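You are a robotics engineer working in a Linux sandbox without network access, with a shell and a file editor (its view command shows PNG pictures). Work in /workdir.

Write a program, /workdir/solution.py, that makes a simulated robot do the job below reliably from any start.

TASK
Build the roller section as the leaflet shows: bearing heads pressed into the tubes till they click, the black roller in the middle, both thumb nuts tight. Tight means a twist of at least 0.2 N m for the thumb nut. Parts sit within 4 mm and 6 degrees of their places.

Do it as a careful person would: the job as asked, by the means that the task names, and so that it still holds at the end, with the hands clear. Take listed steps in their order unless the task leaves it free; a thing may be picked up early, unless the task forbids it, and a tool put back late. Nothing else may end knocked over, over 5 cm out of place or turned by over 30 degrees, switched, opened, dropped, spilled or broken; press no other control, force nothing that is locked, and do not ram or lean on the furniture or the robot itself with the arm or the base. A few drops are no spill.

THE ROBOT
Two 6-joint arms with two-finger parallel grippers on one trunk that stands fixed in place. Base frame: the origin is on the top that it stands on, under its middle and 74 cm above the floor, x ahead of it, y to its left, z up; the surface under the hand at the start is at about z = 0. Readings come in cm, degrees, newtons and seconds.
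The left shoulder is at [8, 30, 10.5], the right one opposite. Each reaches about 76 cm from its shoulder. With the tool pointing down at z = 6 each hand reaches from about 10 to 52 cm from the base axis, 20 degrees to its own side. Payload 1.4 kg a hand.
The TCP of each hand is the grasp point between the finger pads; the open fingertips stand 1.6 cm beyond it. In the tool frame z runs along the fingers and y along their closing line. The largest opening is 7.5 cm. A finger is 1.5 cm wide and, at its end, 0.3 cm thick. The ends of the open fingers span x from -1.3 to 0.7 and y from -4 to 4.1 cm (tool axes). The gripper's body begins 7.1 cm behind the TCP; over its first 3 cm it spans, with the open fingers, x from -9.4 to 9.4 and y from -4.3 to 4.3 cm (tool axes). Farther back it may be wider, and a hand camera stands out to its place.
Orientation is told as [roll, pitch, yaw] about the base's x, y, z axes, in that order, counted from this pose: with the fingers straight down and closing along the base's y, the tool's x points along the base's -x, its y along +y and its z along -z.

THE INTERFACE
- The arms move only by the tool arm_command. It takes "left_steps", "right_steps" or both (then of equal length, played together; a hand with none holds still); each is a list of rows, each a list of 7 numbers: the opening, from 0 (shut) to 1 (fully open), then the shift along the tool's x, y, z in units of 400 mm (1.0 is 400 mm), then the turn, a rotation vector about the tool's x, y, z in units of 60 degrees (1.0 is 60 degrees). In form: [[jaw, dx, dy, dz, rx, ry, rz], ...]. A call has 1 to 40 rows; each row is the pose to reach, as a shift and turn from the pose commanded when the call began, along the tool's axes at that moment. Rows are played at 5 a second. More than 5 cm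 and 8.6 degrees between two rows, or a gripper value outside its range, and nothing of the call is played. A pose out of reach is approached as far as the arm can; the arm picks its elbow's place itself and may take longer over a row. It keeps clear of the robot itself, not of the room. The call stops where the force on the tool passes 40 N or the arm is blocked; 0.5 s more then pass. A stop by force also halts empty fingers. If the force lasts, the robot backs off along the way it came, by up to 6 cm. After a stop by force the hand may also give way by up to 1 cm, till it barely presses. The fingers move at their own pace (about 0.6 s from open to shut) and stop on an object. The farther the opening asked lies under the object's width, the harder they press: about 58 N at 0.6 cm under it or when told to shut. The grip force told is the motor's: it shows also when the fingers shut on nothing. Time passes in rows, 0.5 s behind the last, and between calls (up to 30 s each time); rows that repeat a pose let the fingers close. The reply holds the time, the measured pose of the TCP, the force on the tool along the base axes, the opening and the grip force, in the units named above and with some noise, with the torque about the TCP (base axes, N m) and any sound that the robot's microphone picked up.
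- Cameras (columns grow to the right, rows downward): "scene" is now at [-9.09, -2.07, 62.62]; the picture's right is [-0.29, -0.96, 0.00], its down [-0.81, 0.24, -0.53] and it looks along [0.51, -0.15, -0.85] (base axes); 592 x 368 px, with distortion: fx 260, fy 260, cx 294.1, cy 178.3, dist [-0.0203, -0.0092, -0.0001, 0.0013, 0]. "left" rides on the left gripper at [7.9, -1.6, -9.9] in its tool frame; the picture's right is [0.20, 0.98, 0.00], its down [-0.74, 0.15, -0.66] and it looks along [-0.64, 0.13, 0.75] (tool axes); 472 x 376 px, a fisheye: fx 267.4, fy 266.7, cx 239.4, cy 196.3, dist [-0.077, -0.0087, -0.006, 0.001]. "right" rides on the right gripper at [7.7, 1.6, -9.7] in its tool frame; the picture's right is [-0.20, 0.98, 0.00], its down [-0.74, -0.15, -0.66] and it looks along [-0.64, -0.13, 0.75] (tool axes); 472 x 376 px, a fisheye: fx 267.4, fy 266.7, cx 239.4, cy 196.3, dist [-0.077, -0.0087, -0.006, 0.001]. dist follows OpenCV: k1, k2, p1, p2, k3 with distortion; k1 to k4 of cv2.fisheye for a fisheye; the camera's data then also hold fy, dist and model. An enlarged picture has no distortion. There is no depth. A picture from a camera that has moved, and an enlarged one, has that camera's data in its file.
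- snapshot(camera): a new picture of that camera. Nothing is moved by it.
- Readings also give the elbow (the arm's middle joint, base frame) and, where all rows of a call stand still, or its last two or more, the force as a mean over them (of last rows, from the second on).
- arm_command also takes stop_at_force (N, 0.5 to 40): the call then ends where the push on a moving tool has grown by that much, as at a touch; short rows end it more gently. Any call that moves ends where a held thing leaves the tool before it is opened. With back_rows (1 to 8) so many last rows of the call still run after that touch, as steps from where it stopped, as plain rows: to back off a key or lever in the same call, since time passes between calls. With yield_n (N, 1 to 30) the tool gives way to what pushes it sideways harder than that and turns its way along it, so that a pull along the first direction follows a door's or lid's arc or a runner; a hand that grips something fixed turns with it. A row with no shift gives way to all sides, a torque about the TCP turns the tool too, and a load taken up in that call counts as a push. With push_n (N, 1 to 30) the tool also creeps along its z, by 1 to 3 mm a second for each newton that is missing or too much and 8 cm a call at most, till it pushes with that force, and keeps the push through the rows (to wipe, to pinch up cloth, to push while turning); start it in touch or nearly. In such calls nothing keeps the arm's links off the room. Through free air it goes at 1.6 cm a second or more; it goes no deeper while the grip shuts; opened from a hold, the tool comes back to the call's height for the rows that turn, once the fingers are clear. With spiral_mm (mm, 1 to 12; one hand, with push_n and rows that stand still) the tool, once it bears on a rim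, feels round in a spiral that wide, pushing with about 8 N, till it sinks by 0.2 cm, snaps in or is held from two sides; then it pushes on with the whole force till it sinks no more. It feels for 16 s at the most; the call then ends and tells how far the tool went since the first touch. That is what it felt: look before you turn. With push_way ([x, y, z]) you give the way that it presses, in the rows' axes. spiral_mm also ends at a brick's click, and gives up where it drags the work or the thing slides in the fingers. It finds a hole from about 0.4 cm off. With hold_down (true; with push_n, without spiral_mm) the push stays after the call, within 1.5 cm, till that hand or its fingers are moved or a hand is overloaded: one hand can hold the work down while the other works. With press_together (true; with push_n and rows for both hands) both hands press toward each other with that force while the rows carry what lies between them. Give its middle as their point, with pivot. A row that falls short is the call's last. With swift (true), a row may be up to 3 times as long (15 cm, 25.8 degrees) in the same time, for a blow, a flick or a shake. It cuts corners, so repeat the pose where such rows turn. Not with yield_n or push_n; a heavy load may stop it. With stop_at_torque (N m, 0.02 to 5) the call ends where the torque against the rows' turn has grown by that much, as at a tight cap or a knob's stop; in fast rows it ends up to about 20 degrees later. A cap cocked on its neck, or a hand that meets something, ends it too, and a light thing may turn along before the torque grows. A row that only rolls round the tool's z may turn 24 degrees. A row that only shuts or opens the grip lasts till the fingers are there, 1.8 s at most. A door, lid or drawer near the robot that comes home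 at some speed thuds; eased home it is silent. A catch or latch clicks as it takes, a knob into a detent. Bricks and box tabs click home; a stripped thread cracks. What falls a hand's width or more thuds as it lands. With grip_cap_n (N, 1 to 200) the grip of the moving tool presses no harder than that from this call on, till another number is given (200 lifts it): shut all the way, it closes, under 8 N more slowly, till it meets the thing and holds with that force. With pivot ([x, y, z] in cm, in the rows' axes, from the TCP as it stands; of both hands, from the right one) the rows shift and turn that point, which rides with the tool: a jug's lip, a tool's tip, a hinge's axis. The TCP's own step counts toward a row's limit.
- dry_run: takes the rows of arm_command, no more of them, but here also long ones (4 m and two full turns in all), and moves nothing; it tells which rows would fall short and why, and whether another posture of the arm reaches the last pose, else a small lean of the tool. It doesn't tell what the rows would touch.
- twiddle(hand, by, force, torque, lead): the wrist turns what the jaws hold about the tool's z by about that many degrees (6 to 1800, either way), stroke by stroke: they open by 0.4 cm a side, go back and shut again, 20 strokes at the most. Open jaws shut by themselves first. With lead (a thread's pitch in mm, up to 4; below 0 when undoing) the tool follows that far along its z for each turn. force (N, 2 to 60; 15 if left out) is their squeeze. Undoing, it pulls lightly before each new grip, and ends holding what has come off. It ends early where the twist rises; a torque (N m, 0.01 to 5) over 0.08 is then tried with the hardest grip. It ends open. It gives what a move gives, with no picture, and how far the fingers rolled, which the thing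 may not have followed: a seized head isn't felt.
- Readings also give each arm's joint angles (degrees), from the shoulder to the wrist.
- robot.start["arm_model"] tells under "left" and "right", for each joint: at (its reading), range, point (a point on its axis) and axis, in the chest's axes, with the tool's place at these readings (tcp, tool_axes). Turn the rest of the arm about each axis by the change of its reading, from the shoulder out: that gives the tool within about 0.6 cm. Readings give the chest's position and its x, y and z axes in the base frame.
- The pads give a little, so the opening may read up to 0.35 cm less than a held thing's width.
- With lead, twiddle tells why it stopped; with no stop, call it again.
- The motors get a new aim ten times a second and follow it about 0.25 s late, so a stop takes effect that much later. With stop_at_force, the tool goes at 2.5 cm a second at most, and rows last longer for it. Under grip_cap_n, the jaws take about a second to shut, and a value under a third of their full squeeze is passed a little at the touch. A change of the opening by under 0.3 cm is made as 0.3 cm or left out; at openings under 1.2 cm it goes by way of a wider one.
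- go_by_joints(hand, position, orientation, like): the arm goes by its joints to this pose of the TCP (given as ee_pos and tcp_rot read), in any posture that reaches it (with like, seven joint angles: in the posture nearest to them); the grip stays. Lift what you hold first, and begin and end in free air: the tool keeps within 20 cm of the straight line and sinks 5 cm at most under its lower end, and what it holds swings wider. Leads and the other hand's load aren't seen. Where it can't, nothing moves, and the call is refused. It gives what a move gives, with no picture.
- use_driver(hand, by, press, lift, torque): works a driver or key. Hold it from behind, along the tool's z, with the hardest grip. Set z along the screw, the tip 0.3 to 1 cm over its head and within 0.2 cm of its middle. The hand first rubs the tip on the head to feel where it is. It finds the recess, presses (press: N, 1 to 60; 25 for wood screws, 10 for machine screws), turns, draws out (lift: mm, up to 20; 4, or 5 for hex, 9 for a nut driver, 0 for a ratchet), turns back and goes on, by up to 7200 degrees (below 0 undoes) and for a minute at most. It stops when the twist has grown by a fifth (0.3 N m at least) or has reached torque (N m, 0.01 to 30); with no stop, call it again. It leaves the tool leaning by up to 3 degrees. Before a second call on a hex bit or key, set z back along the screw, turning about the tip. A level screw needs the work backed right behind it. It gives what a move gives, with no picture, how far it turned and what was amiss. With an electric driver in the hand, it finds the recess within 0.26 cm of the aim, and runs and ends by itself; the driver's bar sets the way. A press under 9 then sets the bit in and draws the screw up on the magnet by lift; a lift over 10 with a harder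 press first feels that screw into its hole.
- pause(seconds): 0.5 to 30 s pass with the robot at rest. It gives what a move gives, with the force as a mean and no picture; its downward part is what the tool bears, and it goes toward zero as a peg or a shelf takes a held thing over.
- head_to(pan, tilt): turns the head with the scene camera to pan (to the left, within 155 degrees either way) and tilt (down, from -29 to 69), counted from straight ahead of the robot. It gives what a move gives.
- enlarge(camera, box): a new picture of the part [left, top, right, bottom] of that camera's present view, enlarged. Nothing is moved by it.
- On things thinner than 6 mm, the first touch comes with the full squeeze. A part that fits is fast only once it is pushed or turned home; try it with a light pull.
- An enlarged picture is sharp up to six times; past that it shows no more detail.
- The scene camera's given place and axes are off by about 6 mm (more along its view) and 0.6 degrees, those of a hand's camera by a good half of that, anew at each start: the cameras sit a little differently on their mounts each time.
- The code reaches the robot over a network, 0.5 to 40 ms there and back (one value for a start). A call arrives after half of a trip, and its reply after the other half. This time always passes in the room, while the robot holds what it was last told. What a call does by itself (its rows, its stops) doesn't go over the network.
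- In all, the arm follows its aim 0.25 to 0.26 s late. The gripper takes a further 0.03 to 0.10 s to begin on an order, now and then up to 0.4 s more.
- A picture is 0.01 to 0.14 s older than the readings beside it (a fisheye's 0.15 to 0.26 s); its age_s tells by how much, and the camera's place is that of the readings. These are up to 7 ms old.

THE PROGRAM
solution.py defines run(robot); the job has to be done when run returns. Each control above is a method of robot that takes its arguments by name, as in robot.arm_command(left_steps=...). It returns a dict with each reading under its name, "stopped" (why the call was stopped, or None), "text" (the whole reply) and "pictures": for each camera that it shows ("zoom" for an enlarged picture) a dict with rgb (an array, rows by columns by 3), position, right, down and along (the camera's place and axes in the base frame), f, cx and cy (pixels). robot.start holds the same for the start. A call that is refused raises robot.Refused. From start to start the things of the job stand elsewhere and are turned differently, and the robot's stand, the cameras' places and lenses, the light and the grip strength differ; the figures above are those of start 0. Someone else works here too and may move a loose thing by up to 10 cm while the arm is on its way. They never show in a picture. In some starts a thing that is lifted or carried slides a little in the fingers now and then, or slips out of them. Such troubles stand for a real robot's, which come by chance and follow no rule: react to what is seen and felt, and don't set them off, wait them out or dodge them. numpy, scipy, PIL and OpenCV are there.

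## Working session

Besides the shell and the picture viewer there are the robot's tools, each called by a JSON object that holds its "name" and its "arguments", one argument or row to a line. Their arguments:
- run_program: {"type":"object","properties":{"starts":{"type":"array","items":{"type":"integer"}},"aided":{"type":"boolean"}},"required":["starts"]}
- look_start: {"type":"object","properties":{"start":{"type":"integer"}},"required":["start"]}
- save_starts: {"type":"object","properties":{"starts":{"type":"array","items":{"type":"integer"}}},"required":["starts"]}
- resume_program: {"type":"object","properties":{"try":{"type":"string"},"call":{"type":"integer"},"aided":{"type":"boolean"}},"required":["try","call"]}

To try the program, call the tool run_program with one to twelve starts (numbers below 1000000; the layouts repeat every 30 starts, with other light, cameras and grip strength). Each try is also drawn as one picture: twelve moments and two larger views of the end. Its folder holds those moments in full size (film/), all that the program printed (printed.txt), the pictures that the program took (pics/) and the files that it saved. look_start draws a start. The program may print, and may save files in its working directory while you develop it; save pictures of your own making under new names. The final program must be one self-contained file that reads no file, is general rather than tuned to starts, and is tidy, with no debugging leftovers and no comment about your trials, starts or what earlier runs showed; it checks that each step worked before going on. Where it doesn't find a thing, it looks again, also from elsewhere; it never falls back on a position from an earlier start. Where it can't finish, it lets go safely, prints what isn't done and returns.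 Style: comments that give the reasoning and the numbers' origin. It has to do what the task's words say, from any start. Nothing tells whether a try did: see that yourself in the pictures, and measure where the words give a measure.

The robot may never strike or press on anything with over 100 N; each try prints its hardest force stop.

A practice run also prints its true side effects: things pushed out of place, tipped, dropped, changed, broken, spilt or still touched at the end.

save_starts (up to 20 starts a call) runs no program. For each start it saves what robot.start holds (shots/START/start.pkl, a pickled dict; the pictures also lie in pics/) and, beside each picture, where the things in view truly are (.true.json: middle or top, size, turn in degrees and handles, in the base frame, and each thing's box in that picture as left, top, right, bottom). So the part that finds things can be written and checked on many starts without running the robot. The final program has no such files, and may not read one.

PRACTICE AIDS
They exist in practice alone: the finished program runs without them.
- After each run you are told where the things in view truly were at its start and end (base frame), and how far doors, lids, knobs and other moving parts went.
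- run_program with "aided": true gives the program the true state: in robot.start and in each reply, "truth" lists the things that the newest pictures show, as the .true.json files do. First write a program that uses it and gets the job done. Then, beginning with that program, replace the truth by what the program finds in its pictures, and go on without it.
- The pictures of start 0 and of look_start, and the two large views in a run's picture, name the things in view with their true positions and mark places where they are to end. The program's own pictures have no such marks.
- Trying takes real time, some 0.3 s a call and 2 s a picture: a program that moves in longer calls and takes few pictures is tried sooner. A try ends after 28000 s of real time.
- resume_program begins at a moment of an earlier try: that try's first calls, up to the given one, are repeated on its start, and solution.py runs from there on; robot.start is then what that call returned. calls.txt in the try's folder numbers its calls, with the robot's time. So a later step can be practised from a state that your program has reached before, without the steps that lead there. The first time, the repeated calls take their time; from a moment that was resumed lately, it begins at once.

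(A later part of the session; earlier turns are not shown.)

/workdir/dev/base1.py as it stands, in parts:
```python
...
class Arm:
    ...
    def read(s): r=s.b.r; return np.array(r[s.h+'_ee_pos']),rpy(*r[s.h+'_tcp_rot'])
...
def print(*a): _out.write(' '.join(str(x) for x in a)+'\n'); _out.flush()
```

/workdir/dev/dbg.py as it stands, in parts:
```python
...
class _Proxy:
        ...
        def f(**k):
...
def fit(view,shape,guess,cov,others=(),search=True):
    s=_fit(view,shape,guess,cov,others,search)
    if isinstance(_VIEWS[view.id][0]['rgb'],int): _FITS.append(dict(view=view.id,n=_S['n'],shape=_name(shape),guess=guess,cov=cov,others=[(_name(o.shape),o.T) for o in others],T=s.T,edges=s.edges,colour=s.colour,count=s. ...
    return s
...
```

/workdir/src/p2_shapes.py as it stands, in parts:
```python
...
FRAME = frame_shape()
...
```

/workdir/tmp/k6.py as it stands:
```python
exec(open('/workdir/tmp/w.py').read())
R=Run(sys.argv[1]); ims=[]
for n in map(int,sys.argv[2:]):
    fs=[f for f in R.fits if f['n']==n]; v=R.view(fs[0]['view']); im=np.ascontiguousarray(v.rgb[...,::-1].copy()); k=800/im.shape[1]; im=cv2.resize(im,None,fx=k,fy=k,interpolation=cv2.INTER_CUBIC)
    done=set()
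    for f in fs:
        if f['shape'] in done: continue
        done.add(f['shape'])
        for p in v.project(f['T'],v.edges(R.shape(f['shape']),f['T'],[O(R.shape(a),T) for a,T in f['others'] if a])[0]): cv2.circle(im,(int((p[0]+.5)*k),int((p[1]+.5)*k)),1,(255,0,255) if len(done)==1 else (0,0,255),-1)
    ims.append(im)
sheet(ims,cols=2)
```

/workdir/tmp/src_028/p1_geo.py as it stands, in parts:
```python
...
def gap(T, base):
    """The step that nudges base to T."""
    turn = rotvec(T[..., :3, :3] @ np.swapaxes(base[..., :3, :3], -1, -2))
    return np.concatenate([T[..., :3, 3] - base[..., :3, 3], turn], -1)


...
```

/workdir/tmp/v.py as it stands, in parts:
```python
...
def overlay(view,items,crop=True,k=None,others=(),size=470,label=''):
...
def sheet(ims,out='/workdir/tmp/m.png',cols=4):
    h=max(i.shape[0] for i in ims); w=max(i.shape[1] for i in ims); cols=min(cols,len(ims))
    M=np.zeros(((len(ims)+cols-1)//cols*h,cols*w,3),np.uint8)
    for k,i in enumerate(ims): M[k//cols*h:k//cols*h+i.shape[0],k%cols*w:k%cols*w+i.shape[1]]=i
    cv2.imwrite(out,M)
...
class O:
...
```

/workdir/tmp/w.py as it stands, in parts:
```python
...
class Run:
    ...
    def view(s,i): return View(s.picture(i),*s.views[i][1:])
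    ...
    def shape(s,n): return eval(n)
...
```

{"name": "run_program", "arguments": {
  "starts": [16,11,10,7,3,1],
  "aided": true
}}

```text
start 16: the program ran to its end; ended at 387 s after 239 calls; force stops 0; side effects: none; picture: runs/029_start16/film.png
truly, at the start (base frame, cm): roller frame middle [34.0, 2.7, 4.4], turned -99.0 degrees; steel roller tube middle [45.8, 24.0, 3.7], turned 0.0 degrees; rubber roller tube middle [29.8, 24.0, 3.7], turned 0.0 degrees; steel roller tube middle [37.8, 24.0, 3.7], turned 0.0 degrees; side guide middle [38.0, -30.7, 2.4], turned -90.0 degrees; side guide middle [44.4, -37.2, 2.4], turned 75.0 degrees; bearing head middle [46.0, -15.7, 3.1], turned 90.0 degrees; bearing head middle [46.0, -23.5, 3.1], turned 90.0 degrees; bearing head middle [38.0, -15.7, 3.1], turned 90.0 degrees; bearing head middle [38.7, -25.1, 3.1], turned -6.0 degrees; bearing head middle [30.0, -15.7, 3.1], turned 90.0 degrees; bearing head middle [24.8, -22.6, 3.1], turned 19.0 degrees; thumb nut middle [33.6, 44.7, 0.9], turned -77.0 degrees; thumb nut middle [38.5, 36.5, 2.1], turned 87.0 degrees; tube board middle [37.5, 29.5, 1.8], turned -90.0 degrees; bearing board middle [37.5, -25.5, 0.6], turned -90.0 degrees
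truly, at the end (base frame, cm): roller frame middle [34.0, 2.7, 4.4], turned -99.0 degrees; steel roller tube middle [45.8, 24.0, 3.7], turned 0.0 degrees; rubber roller tube middle [29.8, 24.0, 3.7], turned 0.0 degrees; steel roller tube middle [37.8, 24.0, 3.7], turned 0.0 degrees; side guide middle [32.8, -5.5, 6.2], turned -98.0 degrees; side guide middle [35.3, 10.7, 6.2], turned 81.0 degrees; bearing head middle [46.0, -15.7, 3.1], turned 90.0 degrees; bearing head middle [46.0, -23.5, 3.1], turned 90.0 degrees; bearing head middle [38.0, -15.7, 3.1], turned 90.0 degrees; bearing head middle [38.7, -25.1, 3.1], turned -6.0 degrees; bearing head middle [30.0, -15.7, 3.1], turned 90.0 degrees; bearing head middle [24.8, -22.6, 3.1], turned 19.0 degrees; thumb nut middle [31.6, 11.4, 8.9], turned 155.0 degrees; thumb nut middle [36.4, -6.0, 8.9], turned 19.0 degrees; orange wiper middle [35.2, 55.7, 1.9], its own corners [[25.3, 53.6, 2.6], [26.5, 61.3, 0.1], [45.1, 65.6, 0.1], [32.4, 51.3, 1.0]], 28% lying open
done 4

start 11: the program ran to its end; ended at 420 s after 272 calls; force stops 0; side effects: none; picture: runs/029_start11/film.png
truly, at the start (base frame, cm): roller frame middle [34.4, -5.6, 4.4], turned -88.0 degrees; steel roller tube middle [46.2, 16.0, 3.7], turned 3.0 degrees; rubber roller tube middle [30.2, 15.2, 3.7], turned 3.0 degrees; steel roller tube middle [38.2, 15.6, 3.7], turned 3.0 degrees; side guide middle [35.6, -40.3, 2.4], turned -100.0 degrees; side guide middle [42.4, -48.7, 2.4], turned -121.0 degrees; bearing head middle [47.8, -24.4, 3.1], turned -144.0 degrees; bearing head middle [44.7, -34.6, 3.1], turned 80.0 degrees; bearing head middle [38.2, -25.5, 3.1], turned 80.0 degrees; bearing head middle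 [36.9, -33.2, 3.1], turned 80.0 degrees; bearing head middle [30.4, -24.1, 3.1], turned 80.0 degrees; bearing head middle [29.0, -31.8, 3.1], turned 80.0 degrees; thumb nut middle [36.3, 32.6, 2.1], turned -11.0 degrees; thumb nut middle [30.4, 25.7, 2.1], turned 93.0 degrees; bearing board middle [36.0, -35.0, 0.6], turned -100.0 degrees; tube board middle [37.6, 21.1, 1.8], turned -87.0 degrees
truly, at the end (base frame, cm): roller frame middle [34.4, -5.6, 4.4], turned -88.0 degrees; steel roller tube middle [46.2, 16.0, 3.7], turned 3.0 degrees; rubber roller tube middle [30.2, 15.2, 3.7], turned 3.0 degrees; steel roller tube middle [38.2, 15.6, 3.7], turned 3.0 degrees; side guide middle [34.7, -13.8, 6.2], turned -87.0 degrees; side guide middle [34.2, 2.5, 6.2], turned -88.0 degrees; bearing head middle [47.8, -24.4, 3.1], turned -144.0 degrees; bearing head middle [44.7, -34.6, 3.1], turned 80.0 degrees; bearing head middle [38.2, -25.5, 3.1], turned 80.0 degrees; bearing head middle [36.9, -33.2, 3.1], turned 80.0 degrees; bearing head middle [30.4, -24.1, 3.1], turned 80.0 degrees; bearing head middle [29.0, -31.8, 3.1], turned 80.0 degrees; thumb nut middle [38.5, -13.6, 8.9], turned -11.0 degrees; thumb nut middle [30.4, 2.4, 8.9], turned 20.0 degrees; orange wiper middle [35.2, 45.7, 1.9], its own corners [[25.3, 43.6, 2.6], [26.5, 51.3, 0.1], [45.1, 55.6, 0.1], [32.3, 41.2, 1.0]], 28% lying open
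done 4

start 10: the program ran to its end; ended at 372 s after 238 calls; force stops 0; side effects: none; picture: runs/029_start10/film.png
truly, at the start (base frame, cm): roller frame middle [35.0, -3.8, 4.4], turned -82.0 degrees; steel roller tube middle [42.2, 20.4, 3.7], turned -1.0 degrees; rubber roller tube middle [26.2, 20.6, 3.7], turned -1.0 degrees; steel roller tube middle [34.2, 20.5, 3.7], turned -1.0 degrees; side guide middle [33.0, -35.7, 2.4], turned -90.0 degrees; side guide middle [27.3, -46.9, 1.2], turned -91.0 degrees; bearing head middle [41.0, -20.7, 3.1], turned 90.0 degrees; bearing head middle [42.2, -29.4, 3.1], turned 171.0 degrees; bearing head middle [33.0, -20.7, 3.1], turned 90.0 degrees; bearing head middle [33.0, -28.5, 3.1], turned 90.0 degrees; bearing head middle [25.0, -20.7, 3.1], turned 90.0 degrees; bearing head middle [21.5, -29.7, 3.1], turned -116.0 degrees; thumb nut middle [21.3, 37.5, 2.1], turned 117.0 degrees; thumb nut middle [32.6, 30.6, 2.1], turned 31.0 degrees; tube board middle [33.9, 26.0, 1.8], turned -91.0 degrees; bearing board middle [32.5, -30.5, 0.6], turned -90.0 degrees
truly, at the end (base frame, cm): roller frame middle [34.9, -3.8, 4.4], turned -82.0 degrees; steel roller tube middle [42.2, 20.4, 3.7], turned -1.0 degrees; rubber roller tube middle [26.2, 20.6, 3.7], turned -1.0 degrees; steel roller tube middle [34.2, 20.5, 3.7], turned -1.0 degrees; side guide middle [33.9, 4.3, 6.2], turned -83.0 degrees; side guide middle [36.1, -11.9, 6.2], turned -82.0 degrees; bearing head middle [41.0, -20.7, 3.1], turned 90.0 degrees; bearing head middle [42.2, -29.4, 3.1], turned 171.0 degrees; bearing head middle [33.0, -20.7, 3.1], turned 90.0 degrees; bearing head middle [33.0, -28.5, 3.1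], turned 90.0 degrees; bearing head middle [25.0, -20.7, 3.1], turned 90.0 degrees; bearing head middle [21.5, -29.7, 3.1], turned -116.0 degrees; thumb nut middle [30.1, 3.8, 8.9], turned 4.0 degrees; thumb nut middle [39.7, -11.5, 8.9], turned -22.0 degrees; orange wiper middle [30.2, 50.7, 1.9], its own corners [[20.3, 48.6, 2.6], [21.5, 56.3, 0.1], [40.1, 60.6, 0.1], [27.3, 46.2, 1.0]], 28% lying open
done 4

start 7: the program ran to its end; ended at 463 s after 305 calls; force stops 0; side effects: none; picture: runs/029_start7/film.png
truly, at the start (base frame, cm): roller frame middle [35.5, -7.8, 4.4], turned 110.0 degrees; steel roller tube middle [45.8, 14.0, 3.7], turned 0.0 degrees; rubber roller tube middle [29.8, 14.0, 3.7], turned 0.0 degrees; steel roller tube middle [37.8, 14.0, 3.7], turned 0.0 degrees; side guide middle [37.8, -41.6, 2.4], turned -87.0 degrees; side guide middle [38.1, -47.1, 2.4], turned -87.0 degrees; bearing head middle [45.1, -26.3, 3.1], turned 93.0 degrees; bearing head middle [47.8, -34.4, 3.1], turned -166.0 degrees; bearing head middle [37.2, -26.6, 3.1], turned 93.0 degrees; bearing head middle [37.1, -36.3, 3.1], turned -81.0 degrees; bearing head middle [29.2, -27.0, 3.1], turned 93.0 degrees; bearing head middle [29.5, -34.8, 3.1], turned 93.0 degrees; thumb nut middle [41.0, 32.0, 2.1], turned 33.0 degrees; thumb nut middle [31.2, 25.4, 2.1], turned 41.0 degrees; bearing board middle [37.1, -36.5, 0.6], turned -87.0 degrees; tube board middle [37.5, 19.5, 1.8], turned -90.0 degrees
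truly, at the end (base frame, cm): roller frame middle [35.5, -7.8, 4.4], turned 110.0 degrees; steel roller tube middle [45.8, 14.0, 3.7], turned 0.0 degrees; rubber roller tube middle [29.8, 14.0, 3.7], turned 0.0 degrees; steel roller tube middle [37.8, 14.0, 3.7], turned 0.0 degrees; side guide middle [38.4, -15.5, 6.2], turned -69.0 degrees; side guide middle [32.7, -0.1, 6.2], turned -70.0 degrees; bearing head middle [45.1, -26.3, 3.1], turned 93.0 degrees; bearing head middle [47.8, -34.4, 3.1], turned -166.0 degrees; bearing head middle [37.2, -26.7, 3.1], turned 93.0 degrees; bearing head middle [37.1, -36.3, 3.1], turned -81.0 degrees; bearing head middle [29.2, -27.0, 3.1], turned 93.0 degrees; bearing head middle [29.5, -34.8, 3.1], turned 93.0 degrees; thumb nut middle [41.9, -14.2, 8.9], turned -21.0 degrees; thumb nut middle [29.1, -1.4, 8.9], turned -12.0 degrees; orange wiper middle [35.2, 45.7, 1.9], its own corners [[25.3, 43.6, 2.6], [26.5, 51.3, 0.1], [45.1, 55.6, 0.1], [32.3, 41.2, 1.0]], 28% lying open
done 4

start 3: the program ran to its end; ended at 359 s after 226 calls; force stops 0; side effects: none; picture: runs/029_start3/film.png
truly, at the start (base frame, cm): roller frame middle [34.3, -4.5, 4.4], turned -86.0 degrees; steel roller tube middle [42.0, 19.8, 3.7], turned 0.0 degrees; rubber roller tube middle [26.0, 19.7, 3.7], turned 0.0 degrees; steel roller tube middle [34.0, 19.8, 3.7], turned 0.0 degrees; side guide middle [31.9, -36.3, 2.4], turned -93.0 degrees; side guide middle [37.6, -42.6, 2.4], turned 100.0 degrees; bearing head middle [40.7, -21.7, 3.1], turned 87.0 degrees; bearing head middle [40.3, -29.5, 3.1], turned 87.0 degrees; bearing head middle [29.3, -21.5, 3.1], turned -168.0 degrees; bearing head middle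 [32.3, -29.1, 3.1], turned 87.0 degrees; bearing head middle [20.0, -21.4, 3.1], turned 93.0 degrees; bearing head middle [24.3, -28.7, 3.1], turned 87.0 degrees; thumb nut middle [33.8, 34.0, 2.1], turned 29.0 degrees; thumb nut middle [28.0, 31.1, 2.1], turned 175.0 degrees; tube board middle [33.6, 25.3, 1.8], turned -90.0 degrees; bearing board middle [31.7, -31.1, 0.6], turned -93.0 degrees
truly, at the end (base frame, cm): roller frame middle [34.3, -4.5, 4.4], turned -86.0 degrees; steel roller tube middle [42.0, 19.8, 3.7], turned 0.0 degrees; rubber roller tube middle [26.0, 19.7, 3.7], turned 0.0 degrees; steel roller tube middle [34.0, 19.8, 3.7], turned 0.0 degrees; side guide middle [34.8, -12.7, 6.2], turned -86.0 degrees; side guide middle [33.8, 3.7, 6.2], turned 94.0 degrees; bearing head middle [40.7, -21.7, 3.1], turned 87.0 degrees; bearing head middle [40.3, -29.5, 3.1], turned 87.0 degrees; bearing head middle [29.3, -21.5, 3.1], turned -168.0 degrees; bearing head middle [32.3, -29.1, 3.1], turned 87.0 degrees; bearing head middle [20.0, -21.4, 3.1], turned 93.0 degrees; bearing head middle [24.3, -28.7, 3.1], turned 87.0 degrees; thumb nut middle [38.6, -12.4, 8.9], turned -27.0 degrees; thumb nut middle [30.0, 3.4, 8.9], turned 151.0 degrees; orange wiper middle [30.2, 50.7, 1.9], its own corners [[20.3, 48.6, 2.6], [21.5, 56.3, 0.1], [40.1, 60.6, 0.1], [27.3, 46.2, 1.0]], 28% lying open
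done 4

start 1: the program ran to its end; ended at 371 s after 237 calls; force stops 0; side effects: none; picture: runs/029_start1/film.png
truly, at the start (base frame, cm): roller frame middle [31.8, -12.8, 4.4], turned -102.0 degrees; steel roller tube middle [42.2, 8.7, 3.7], turned 2.0 degrees; rubber roller tube middle [26.2, 8.2, 3.7], turned 2.0 degrees; steel roller tube middle [34.2, 8.5, 3.7], turned 2.0 degrees; side guide middle [33.0, -45.7, 2.4], turned -90.0 degrees; side guide middle [27.0, -53.8, 2.4], turned 113.0 degrees; bearing head middle [41.0, -30.7, 3.1], turned 90.0 degrees; bearing head middle [41.0, -38.5, 3.1], turned 90.0 degrees; bearing head middle [34.2, -28.9, 3.1], turned 103.0 degrees; bearing head middle [33.0, -38.5, 3.1], turned 90.0 degrees; bearing head middle [20.5, -30.0, 3.1], turned -155.0 degrees; bearing head middle [21.9, -38.2, 3.1], turned 63.0 degrees; thumb nut middle [37.4, 27.5, 2.1], turned 97.0 degrees; thumb nut middle [28.4, 18.0, 2.1], turned -161.0 degrees; bearing board middle [32.5, -40.5, 0.6], turned -90.0 degrees; orange wiper middle [30.2, 40.7, 1.9], its own corners [[20.3, 38.6, 2.6], [21.5, 46.3, 0.1], [40.1, 50.6, 0.1], [27.3, 36.2, 1.0]], 28% lying open
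truly, at the end (base frame, cm): roller frame middle [31.7, -12.8, 4.4], turned -102.0 degrees; steel roller tube middle [42.4, 8.5, 3.7], turned 2.0 degrees; rubber roller tube middle [26.4, 8.1, 3.7], turned 2.0 degrees; steel roller tube middle [34.4, 8.3, 3.7], turned 2.0 degrees; side guide middle [29.9, -20.8, 6.2], turned -102.0 degrees; side guide middle [33.5, -4.8, 6.2], turned 78.0 degrees; bearing head middle [41.0, -30.7, 3.1], turned 90.0 degrees; bearing head middle [41.0, -38.5, 3.1], turned 90.0 degrees; bearing head middle [34.2, -28.9, 3.1], turned 103.0 degrees; bearing head middle [33.0, -38.5, 3.1], turned 90.0 degrees; bearing head middle [20.5, -30.0, 3.1], turned -155.0 degrees; bearing head middle [21.9, -38.2, 3.1], turned 63.0 degrees; thumb nut middle [29.8, -4.0, 8.9], turned 51.0 degrees; thumb nut middle [33.7, -21.6, 8.9], turned 151.0 degrees; orange wiper middle [30.2, 40.7, 1.9], its own corners [[20.3, 38.6, 2.6], [21.5, 46.3, 0.1], [40.1, 50.6, 0.1], [27.3, 36.2, 1.0]], 28% lying open
done 4
```

```bash
cd /workdir; for s in 16 11 10 7 3 1; do echo "== $s"; grep -h "SETBACK\|real \|descent\|touch\|stud" runs/029_start$s/out.txt | cut -c1-170; done
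```

```text
== 16
[98|176]   descent side guide [-0.08 -0.08  1.8  -0.08 -0.08  1.8  -0.08 -0.08  1.8  -0.09 -0.09  1.86] [1.8, 1.3, -0.3]
[107|188]   descent side guide [-0.   -0.03 -0.07 -0.01 -0.07 -0.09] [2.0, 0.4, 9.2]
[143|245]   descent side guide [ 0.04 -0.07  1.62  0.04 -0.07  1.62  0.04 -0.07  1.62  0.05 -0.06  1.62] [1.1, 3.6, 0.1]
[153|260]   descent side guide [-0.09 -0.03 -0.08 -0.09  0.   -0.07] [0.4, 0.3, 6.8]
[180|304] stud 1.00 38 [0.   0.06 0.  ] [ 0.53 -0.52 -0.67]
[188|316]   touch 8.08 before [ 0.01 -0.03  0.34] after [ 0.06 -0.   -0.62] err[0.43 0.47 0.08] t0
[214|361] stud 0.98 38 [0.   0.04 0.  ] [ 0.54 -0.31 -0.78]
[225|375]   touch 8.08 before [ 0.1  -0.03  0.42] after [ 0.05  0.01 -0.62] err[0.34 0.44 0.08] t0
[239|387] real 530.70 cpu 108.41
== 11
[103|177]   descent side guide [-0.11 -0.17  1.9  -0.11 -0.17  1.9  -0.11 -0.17  1.9  -0.11 -0.2   1.97] [0.6, -0.4, -0.8]
[112|188]   descent side guide [-0.06  0.16  0.08 -0.06  0.13  0.08] [2.3, 2.2, 3.1]
[147|241]   descent side guide [-0.04  0.05  1.91 -0.04  0.05  1.91 -0.04  0.05  1.91 -0.04  0.08  1.91] [1.7, 1.8, -0.5]
[154|251]   descent side guide [ 0.01 -0.07 -0.01  0.01 -0.06  0.02] [1.7, 2.2, 4.0]
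[186|303] stud 0.97 38 [0.   0.13 0.  ] [ 0.54 -0.64 -0.55]
[197|317]   touch 8.11 before [0.11 0.02 0.48] after [ 0.07 -0.09 -0.59] err[0.09 0.2  0.11] t0
[209|336]   touch 8.78 before [0.14 0.46 0.64] after [-0.05  0.47  0.08] err[0.04 0.16 0.08] t1
[221|354]   touch 8.05 before [ 0.07 -0.02  0.25] after [ 0.04 -0.08 -0.65] err[0.08 0.22 0.05] t0
[247|395] stud 0.98 38 [-0.    0.02  0.  ] [ 0.42 -0.48 -0.77]
[258|408]   touch 8.07 before [0.11 0.02 0.11] after [ 0.01  0.   -0.63] err[-0.    0.22  0.07] t0
[272|420] real 596.99 cpu 112.06
== 10
[101|180]   descent side guide [-0.11  0.03  1.81 -0.11  0.03  1.81 -0.11  0.03  1.81 -0.1  -0.    1.84] [1.5, 1.4, -1.1]
[112|193]   descent side guide [ 0.08  0.11  0.13  0.09  0.04 -0.01] [-1.5, -0.8, 6.9]
[147|244]   descent side guide [-0.08 -0.05  1.91 -0.08 -0.05  1.91 -0.08 -0.05  1.91 -0.08 -0.04  1.9 ] [0.7, 1.5, -0.4]
[153|253]   descent side guide [-0.04 -0.04 -0.08 -0.04 -0.07 -0.06] [-0.8, -0.5, 6.8]
[180|295] stud 0.68 38 [ 0.    0.09 -0.  ] [ 0.58 -0.6  -0.55]
[190|308]   touch 7.98 before [ 0.02 -0.01  0.29] after [-0.03 -0.02 -0.72] err[-0.12  0.28 -0.02] t0
[217|350] stud 0.95 38 [-0.    0.03  0.  ] [ 0.51 -0.51 -0.69]
[224|360]   touch 8.00 before [-0.01  0.01  0.42] after [-0.02  0.02 -0.7 ] err[-0.09  0.26  0.  ] t0
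[238|371] real 517.25 cpu 105.46
== 7
[101|177]   descent side guide [-0.02  0.05  3.5  -0.02  0.05  3.5  -0.02  0.05  3.5  -0.    0.03  3.26] [0.4, 0.5, 5.6]
[120|200]   descent side guide [-0.11 -0.02  3.47 -0.11 -0.02  3.47 -0.11 -0.02  3.47 -0.1  -0.04  3.35] [-2.0, 0.3, 10.8]
[135|221]   descent side guide [-0.04 -0.2   3.54 -0.04 -0.2   3.54 -0.04 -0.2   3.54 -0.04 -0.2   3.32] [0.9, -0.6, 5.4]
[150|240]   descent side guide [-0.11  0.    3.48 -0.11  0.    3.48 -0.11  0.    3.48 -0.11 -0.02  3.39] [-2.4, -0.1, 10.3]
[158|253]   descent side guide [-0.03  0.06  2.33 -0.03  0.06  2.33 -0.03  0.06  2.33 -0.02  0.04  2.25] [0.2, 1.6, 0.2]
[169|268]   descent side guide [-0.1   0.35 -0.12 -0.1   0.35 -0.14] [-2.1, -0.2, 4.0]
[205|322]   descent side guide [-0.16 -0.05  1.67 -0.16 -0.05  1.67 -0.16 -0.05  1.67 -0.17 -0.02  1.63] [1.1, 2.2, -0.5]
[212|332]   descent side guide [-0.16 -0.07 -0.01 -0.16 -0.05 -0.02] [0.1, 0.1, 7.8]
[239|375] stud 0.74 38 [0.   0.17 0.  ] [ 0.63 -0.66 -0.4 ]
[250|392]   touch 7.95 before [-0.   -0.01  0.43] after [-0.08 -0.11 -0.75] err[ 1.29  1.12 -0.05] t0
[280|436] stud 0.92 38 [-0.   0.1 -0. ] [ 0.51 -0.55 -0.66]
[291|450]   touch 7.88 before [-0.04 -0.02  0.35] after [ 0.02 -0.   -0.82] err[ 1.33  0.94 -0.12] t0
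[305|463] real 623.66 cpu 117.04
== 3
[97|172]   descent side guide [-0.01  0.06  1.82 -0.01  0.06  1.82 -0.01  0.06  1.82 -0.01  0.03  1.82] [0.8, 1.9, 0.6]
[103|180]   descent side guide [-0.07 -0.01  0.06 -0.07 -0.05 -0.03] [1.1, -0.1, 8.2]
[135|232]   descent side guide [-0.01  0.03  1.84 -0.01  0.03  1.84 -0.01  0.03  1.84 -0.02  0.06  1.83] [0.5, 1.9, -0.4]
[140|238]   descent side guide [ 0.12 -0.03 -0.03  0.12  0.   -0.04] [2.2, 1.3, 4.5]
[167|280] stud 0.90 38 [ 0.    0.12 -0.  ] [ 0.56 -0.63 -0.54]
[178|296]   touch 8.04 before [ 0.13 -0.01  0.51] after [-0.05 -0.07 -0.66] err[0.56 0.73 0.04] t0
[204|336] stud 0.89 38 [-0.    0.09  0.  ] [ 0.53 -0.34 -0.77]
[212|347]   touch 8.08 before [ 0.   -0.    0.26] after [-0.   -0.02 -0.62] err[0.42 0.68 0.08] t0
[226|359] real 496.77 cpu 105.99
== 1
[97|172]   descent side guide [-0.05  0.01  1.9  -0.05  0.01  1.9  -0.05  0.01  1.9  -0.05 -0.01  1.9 ] [1.4, 0.6, 0.3]
[106|184]   descent side guide [ 0.07 -0.06 -0.03  0.07 -0.07 -0.12] [2.9, 0.3, 4.4]
[139|234]   descent side guide [-0.05  0.32  2.08 -0.05  0.32  2.08 -0.05  0.32  2.08 -0.05  0.33  2.03] [0.9, 1.8, -0.5]
[150|248]   descent side guide [ 0.03 -0.16 -0.12  0.03 -0.13 -0.08] [0.6, -2.0, 7.0]
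[177|295] stud 0.96 38 [-0.   0.1  0. ] [ 0.73  0.15 -0.67]
[187|307]   touch 8.03 before [0.03 0.02 0.34] after [-0.01 -0.05 -0.67] err[0.57 0.49 0.03] t0
[215|347] stud 0.96 38 [-0.    0.01  0.  ] [ 0.49 -0.55 -0.68]
[223|358]   touch 7.97 before [-0.01 -0.01  0.32] after [-0.01 -0.03 -0.73] err[ 0.64  0.47 -0.03] t0
[237|371] real 563.41 cpu 110.73
```

```bash
cd /workdir; export OMP_NUM_THREADS=1; sed -n '/^\[8[0-9]|/,/^\[175/p' runs/029_start7/out.txt | grep -v settle | cut -c1-170 | head -50; python tmp/k6.py 029_start7 90 169 2>&1 | tail -1; python - <<'EOF'
import sys; sys.argv=['x']
exec(open('/workdir/tmp/w.py').read())
R=Run('029_start7'); print(sorted({f['n'] for f in R.fits if 80<f['n']<175}))
EOF
```

```text
[80|143]   sight frame 0.80 0.75 372 [-0.02  0.    0.02] 0.10 err[1.25 0.95 0.11] t0
[80|143] CHECKPOINT calibrated
[80|143] pick right side guide [ 39.34 -40.59   2.44] 1.77 2.82 [-1.28  0.   -0.23] [0.98 0.   0.17]
[83|152]   sight side guide 0.99 1.00 156 [ 0.05 -0.14  0.09] 0.16 err[1.58 0.88 0.13] t0
[86|158]   took side guide 1.74 1.80 [-0.04  0.09 -0.07]
[89|162]   sight side guide 0.93 1.00 88 [-0.08 -0.06 -0.03] 0.33 err[1.5  0.93 0.16] t2
[89|162] hover right side guide 1.49 [ 39.69 -14.51   6.2 ] [0.93 0.36 0.  ] [ 0.16  0.05 -0.99]
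[92|166]   sight side guide 0.94 0.98 88 [ 0.01 -0.04  0.01] 0.14 err[1.3  0.99 0.06] t1
[92|166]   sight frame 0.82 0.95 138 [-0.07 -0.29  0.28] 0.42 err[1.24 0.67 0.37] t0
[101|177]   sight side guide 0.91 1.00 89 [ 0.05 -0.04 -0.03] 0.21 err[1.26 0.96 0.05] t1
[101|177]   descent side guide [-0.02  0.05  3.5  -0.02  0.05  3.5  -0.02  0.05  3.5  -0.    0.03  3.26] [0.4, 0.5, 5.6]
[104|181]   sight side guide 0.92 0.91 88 [-0.03 -0.07  0.05] 0.30 err[1.29 0.95 0.12] t0
[104|181]   sight frame 0.74 1.00 170 [-0.02 -0.    0.07] 0.08 err[1.26 0.96 0.16] t0
[111|188]   sight side guide 0.89 0.98 89 [ 0.07 -0.04 -0.04] 0.29 err[1.29 0.99 0.04] t0
[111|188]   sight frame 0.80 0.98 150 [-0.1  -0.23  0.25] 0.42 err[1.21 0.73 0.34] t0
[120|200]   sight side guide 0.89 0.95 89 [-0.01 -0.06  0.03] 0.18 err[1.24 0.94 0.06] t1
[120|200]   descent side guide [-0.11 -0.02  3.47 -0.11 -0.02  3.47 -0.11 -0.02  3.47 -0.1  -0.04  3.35] [-2.0, 0.3, 10.8]
[123|205]   sight side guide 0.91 0.95 89 [ 0.04 -0.05 -0.02] 0.18 err[1.33 0.96 0.13] t0
[123|205]   sight frame 0.72 1.00 167 [-0.04 -0.    0.09] 0.04 err[1.24 0.95 0.18] t0
[128|211]   sight side guide 0.91 0.95 88 [-0.02 -0.06  0.04] 0.27 err[1.3  0.97 0.09] t0
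[128|211]   sight frame 0.84 0.92 135 [-0.06 -0.3   0.27] 0.46 err[1.25 0.65 0.36] t0
[135|221]   sight side guide 0.91 1.00 88 [ 0.06 -0.04 -0.03] 0.22 err[1.3  0.98 0.08] t1
[135|221]   descent side guide [-0.04 -0.2   3.54 -0.04 -0.2   3.54 -0.04 -0.2   3.54 -0.04 -0.2   3.32] [0.9, -0.6, 5.4]
[138|225]   sight side guide 0.91 0.93 88 [ 0.01 -0.06  0.01] 0.03 err[1.27 0.95 0.15] t0
[138|225]   sight frame 0.72 1.00 164 [-0.    0.01  0.06] 0.07 err[1.28 0.97 0.15] t0
[144|231]   sight side guide 0.91 1.00 88 [ 0.03 -0.05 -0.01] 0.07 err[1.32 0.92 0.04] t0
[144|231]   sight frame 0.84 0.88 136 [-0.07 -0.29  0.27] 0.63 err[1.25 0.66 0.36] t0
[150|240]   sight side guide 0.91 0.95 88 [-0.01 -0.07  0.03] 0.16 err[ 1.23  0.99 -0.03] t1
[150|240]   descent side guide [-0.11  0.    3.48 -0.11  0.    3.48 -0.11  0.    3.48 -0.11 -0.02  3.39] [-2.4, -0.1, 10.3]
[153|244]   sight side guide 0.90 0.95 88 [ 0.05 -0.05 -0.03] 0.18 err[1.27 0.95 0.13] t1
[153|244]   sight frame 0.72 1.00 163 [ 0.   -0.01  0.06] 0.04 err[1.28 0.94 0.15] t0
[158|253]   sight side guide 0.89 0.98 88 [ 0.02 -0.06  0.  ] 0.05 err[1.27 0.94 0.06] t1
[158|253]   descent side guide [-0.03  0.06  2.33 -0.03  0.06  2.33 -0.03  0.06  2.33 -0.02  0.04  2.25] [0.2, 1.6, 0.2]
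[159|253]   sight side guide 0.90 0.98 89 [ 0.03 -0.06 -0.  ] 0.06 err[1.28 0.94 0.05] t1
[159|253]   sight frame 0.78 0.93 126 [-0.13 -0.44  0.3 ] 0.74 err[1.21 0.51 0.39] t0
[169|268]   sight side guide 0.91 0.98 86 [ 0.   -0.06  0.03] 0.07 err[1.22 0.9  0.02] t2
[169|268]   descent side guide [-0.1   0.35 -0.12 -0.1   0.35 -0.14] [-2.1, -0.2, 4.0]
[174|274]   sight side guide 0.95 0.99 154 [0.02 0.11 0.17] 0.24 err[1.24 1.01 0.29] t0
[174|274] CHECKPOINT done 1
[183|279]   sight frame 0.78 0.78 462 [-0.06  0.01  0.08] 0.19 err[1.24 0.91 0.17] t0
[183|279]   sight frame 0.92 1.00 83 [-0.19 -0.11  0.26] 0.96 err[ 7.86 35.83 -0.61] t0
[183|279]   sight black tube 0.92 1.00 134 [ 0.    0.   -0.01] 0.02 err[1.09 0.93 0.05] t90
[183|279]   sight steel tube 0.86 0.95 134 [ 0.03  0.01 -0.04] 0.14 err[ 1.18  1.03 -0.01] t90
[183|279]   sight steel tube 0.83 0.84 133 [ 0.04  0.01 -0.04] 0.03 err[ 1.25  1.12 -0.04] t90
[183|279]   sight side guide 0.97 1.00 182 [-0.06  0.06  0.07] 0.04 err[1.47 1.11 0.12] t0
[183|279]   sight bearing head 0.71 0.83 151 [ 0.15 -0.11 -0.2 ] 0.62 err[ 1.59  0.95 -0.16] t0
[183|279]   sight bearing head 0.74 0.87 149 [ 0.15 -0.12 -0.23] 0.41 err[ 1.6  0.8 -0.2] t0
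[183|279]   sight bearing head 0.75 0.87 150 [ 0.15 -0.1  -0.23] 0.67 err[ 1.5   0.79 -0.23] t0
[183|279]   sight bearing head 0.71 0.86 149 [ 0.14 -0.06 -0.16] 0.30 err[ 1.6   1.02 -0.15] t0
[183|279]   sight bearing head 0.72 0.85 149 [ 0.16 -0.09 -0.21] 0.37 err[ 1.52  0.85 -0.22] t0
IndexError: list index out of range
[83, 89, 92, 101, 104, 111, 120, 123, 128, 135, 138, 144, 150, 153, 158, 159, 169, 174]
```

```bash
cd /workdir; export OMP_NUM_THREADS=1; python - <<'EOF'
import sys; sys.argv=['x']
exec(open('/workdir/tmp/w.py').read())
R=Run('029_start7'); ims=[]
for n in (92,104,159):
    fs=[f for f in R.fits if f['n']==n and f['shape']=='FRAME']; f=max(fs,key=lambda f:f['edges']); v=R.view(f['view']); oth=[O(R.shape(a),T) for a,T in f['others'] if a]
    ims.append(overlay(v,[(FRAME,f['T'])],others=oth,size=600)); print([(round(g['edges'],2),gap(g['T'],g['guess'])[:3],g['cov'][0,0]**.5) for g in fs])
    s=fit(v,FRAME,f['guess'],f['cov']*1e-4,oth,search=False); ims.append(overlay(v,[(FRAME,s.T)],others=oth,size=600)); print(s.edges)
sheet(ims[::2]+ims[1::2],cols=3)
EOF
```

```text
[(np.float64(0.73), array([ 0.01, -0.02,  0.04]), np.float64(0.1)), (np.float64(0.73), array([ 0.01, -0.02,  0.04]), np.float64(0.1)), (np.float64(0.73), array([ 0.01, -0.03,  0.06]), np.float64(0.30000000000000004)), (np.float64(0.82), array([-0.07, -0.29,  0.28]), np.float64(0.30000000000000004))]
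0.7084117993291837
[(np.float64(0.74), array([-0.02, -0.  ,  0.07]), np.float64(0.1)), (np.float64(0.74), array([-0.02, -0.  ,  0.07]), np.float64(0.1)), (np.float64(0.75), array([-0.04, -0.07,  0.17]), np.float64(0.30000000000000004)), (np.float64(0.75), array([-0.04, -0.07,  0.17]), np.float64(0.30000000000000004))]
0.7077975842331171
[(np.float64(0.68), array([-0.05, -0.15,  0.08]), np.float64(0.1)), (np.float64(0.68), array([-0.05, -0.15,  0.08]), np.float64(0.1)), (np.float64(0.78), array([-0.13, -0.44,  0.3 ]), np.float64(0.30000000000000004)), (np.float64(0.7), array([-0.05, -0.16,  0.1 ]), np.float64(0.30000000000000004))]
0.6343952978114404
```

View /workdir/tmp/m.png

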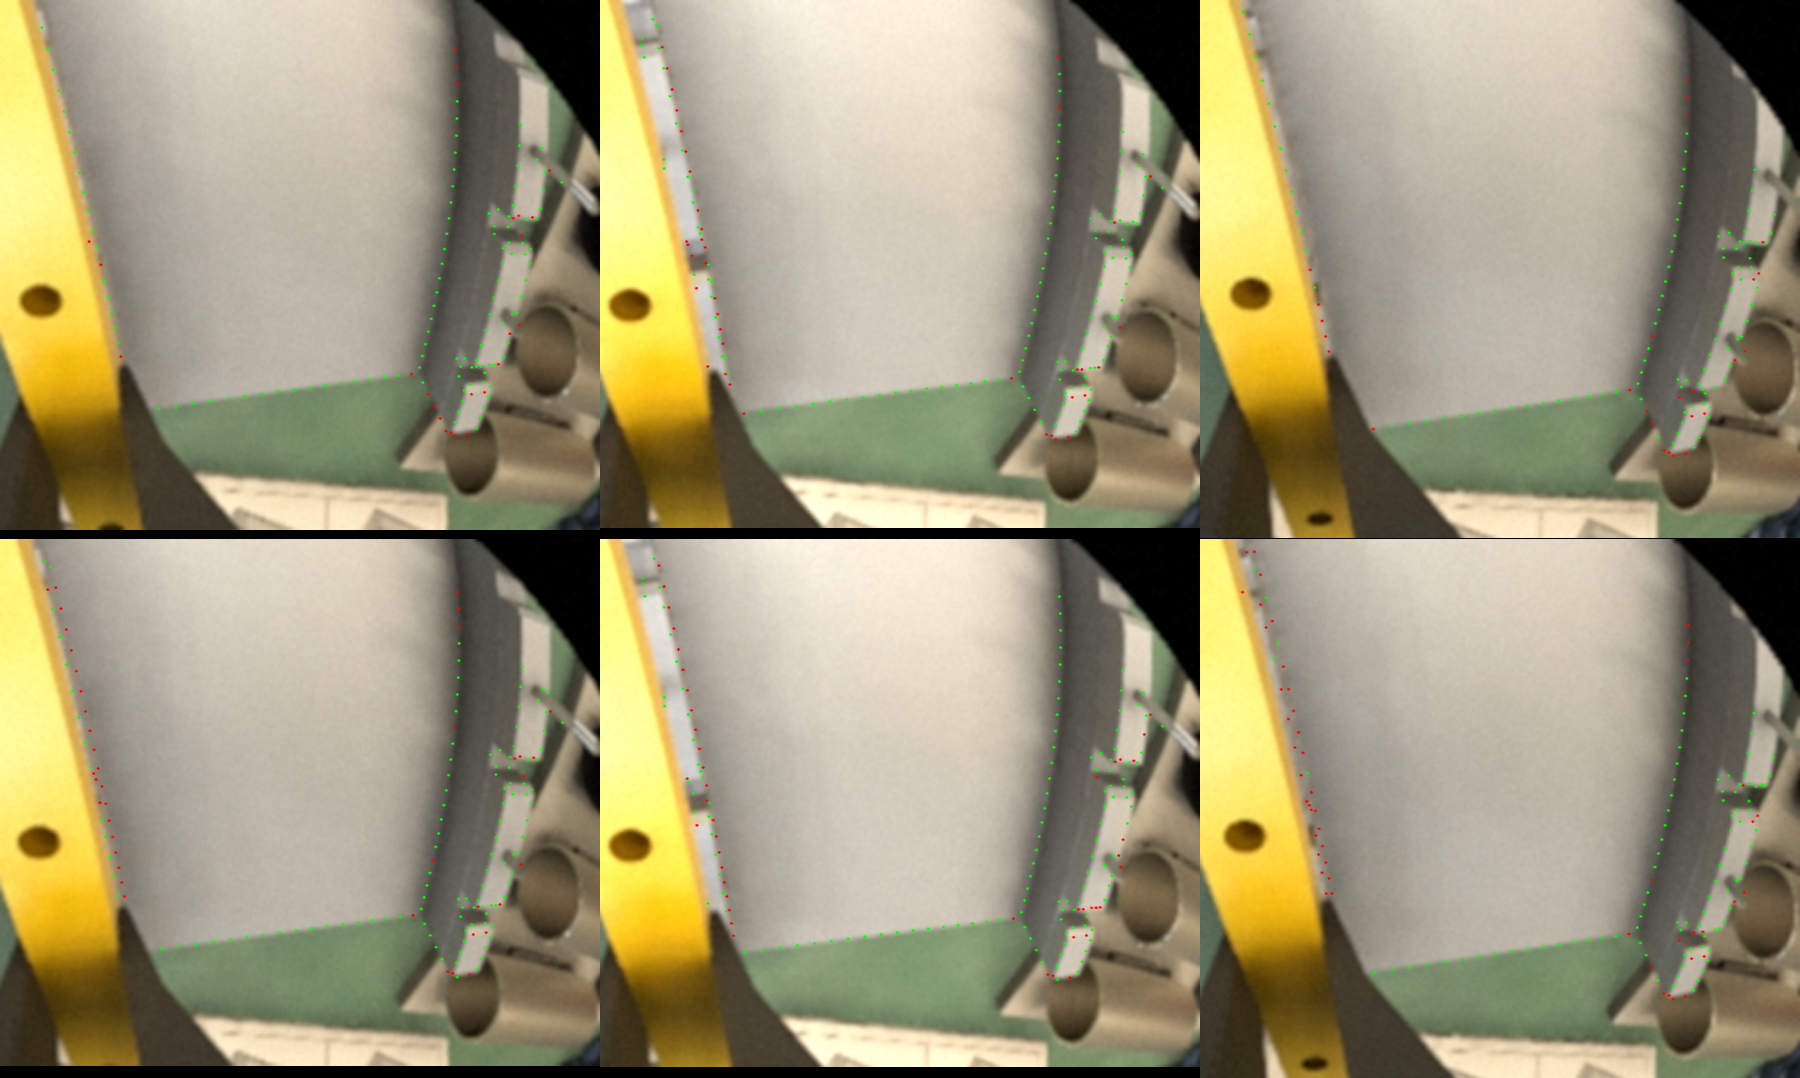

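```bash
cd /workdir && ls src dev tmp | head -120 && wc -l src/*.py && cat mk.sh
```

```text
dev:
base0.py
base1.py
cam.py
dbg.py
e1.py
e2.py
e3.py
e4.py
e5.py
e6.py
kin.py
x0.py
x1.py
x10.py
x2.py
x3.py
x4.py
x5.py
x6.py
x7.py
x8.py
x9.py

src:
p0_head.py
p1_geo.py
p2_shapes.py
p3_vision.py
p4_kin.py
p5_find.py
p5b_kinds.py
p6_arm.py
p7_cell.py
p8_hands.py
p9_job.py

tmp:
a.txt
a1.py
a2.py
a3.py
a4.py
a5.py
a6.py
a7.py
b.txt
b1.py
b2.py
b3.py
b4.py
b5.py
b6.py
b7.py
b8.py
c1.py
cal0.py
d1.py
d2.py
d3.py
d4.py
d5.py
d6.py
d7.py
d8.py
d9.py
e1.py
e2.py
e3.py
e4.py
e5.py
e_a.py
e_b.py
e_c.py
e_d.py
e_e.py
ed1.py
f1.py
f2.py
f3.py
fa.txt
fake.py
fb.txt
fits.py
fv.pkl
g1.py
g2.py
g3.py
g4.py
h1.py
h2.py
h3.py
i1.py
i2.py
i3.py
i4.py
i5.py
i6.py
i7.py
i8.py
inv0.pkl
inv13.pkl
inv14.pkl
inv17.pkl
inv18.pkl
inv2.pkl
inv8.pkl
j1.py
k1.py
k2.py
k3.py
k4.py
k5.py
k6.py
k7.py
k8.py
k9.py
l1.py
l2.py
l3.py
    23 src/p0_head.py
    82 src/p1_geo.py
   208 src/p2_shapes.py
   237 src/p3_vision.py
   108 src/p4_kin.py
   153 src/p5_find.py
    62 src/p5b_kinds.py
   349 src/p6_arm.py
   327 src/p7_cell.py
   360 src/p8_hands.py
   358 src/p9_job.py
  2267 total
#!/bin/bash
# mk.sh main.py [checkpoint.pkl] : development build
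cd /workdir; cat src/p[0-9]*.py "$1" > solution.py
if [ -n "$2" ]; then python -c "
import base64,zlib,sys; print('RESUME=',base64.b64encode(zlib.compress(open('$2','rb').read())))" >> solution.py; fi
cat dev/dbg.py >> solution.py; python -m py_compile solution.py; wc -l solution.py
```

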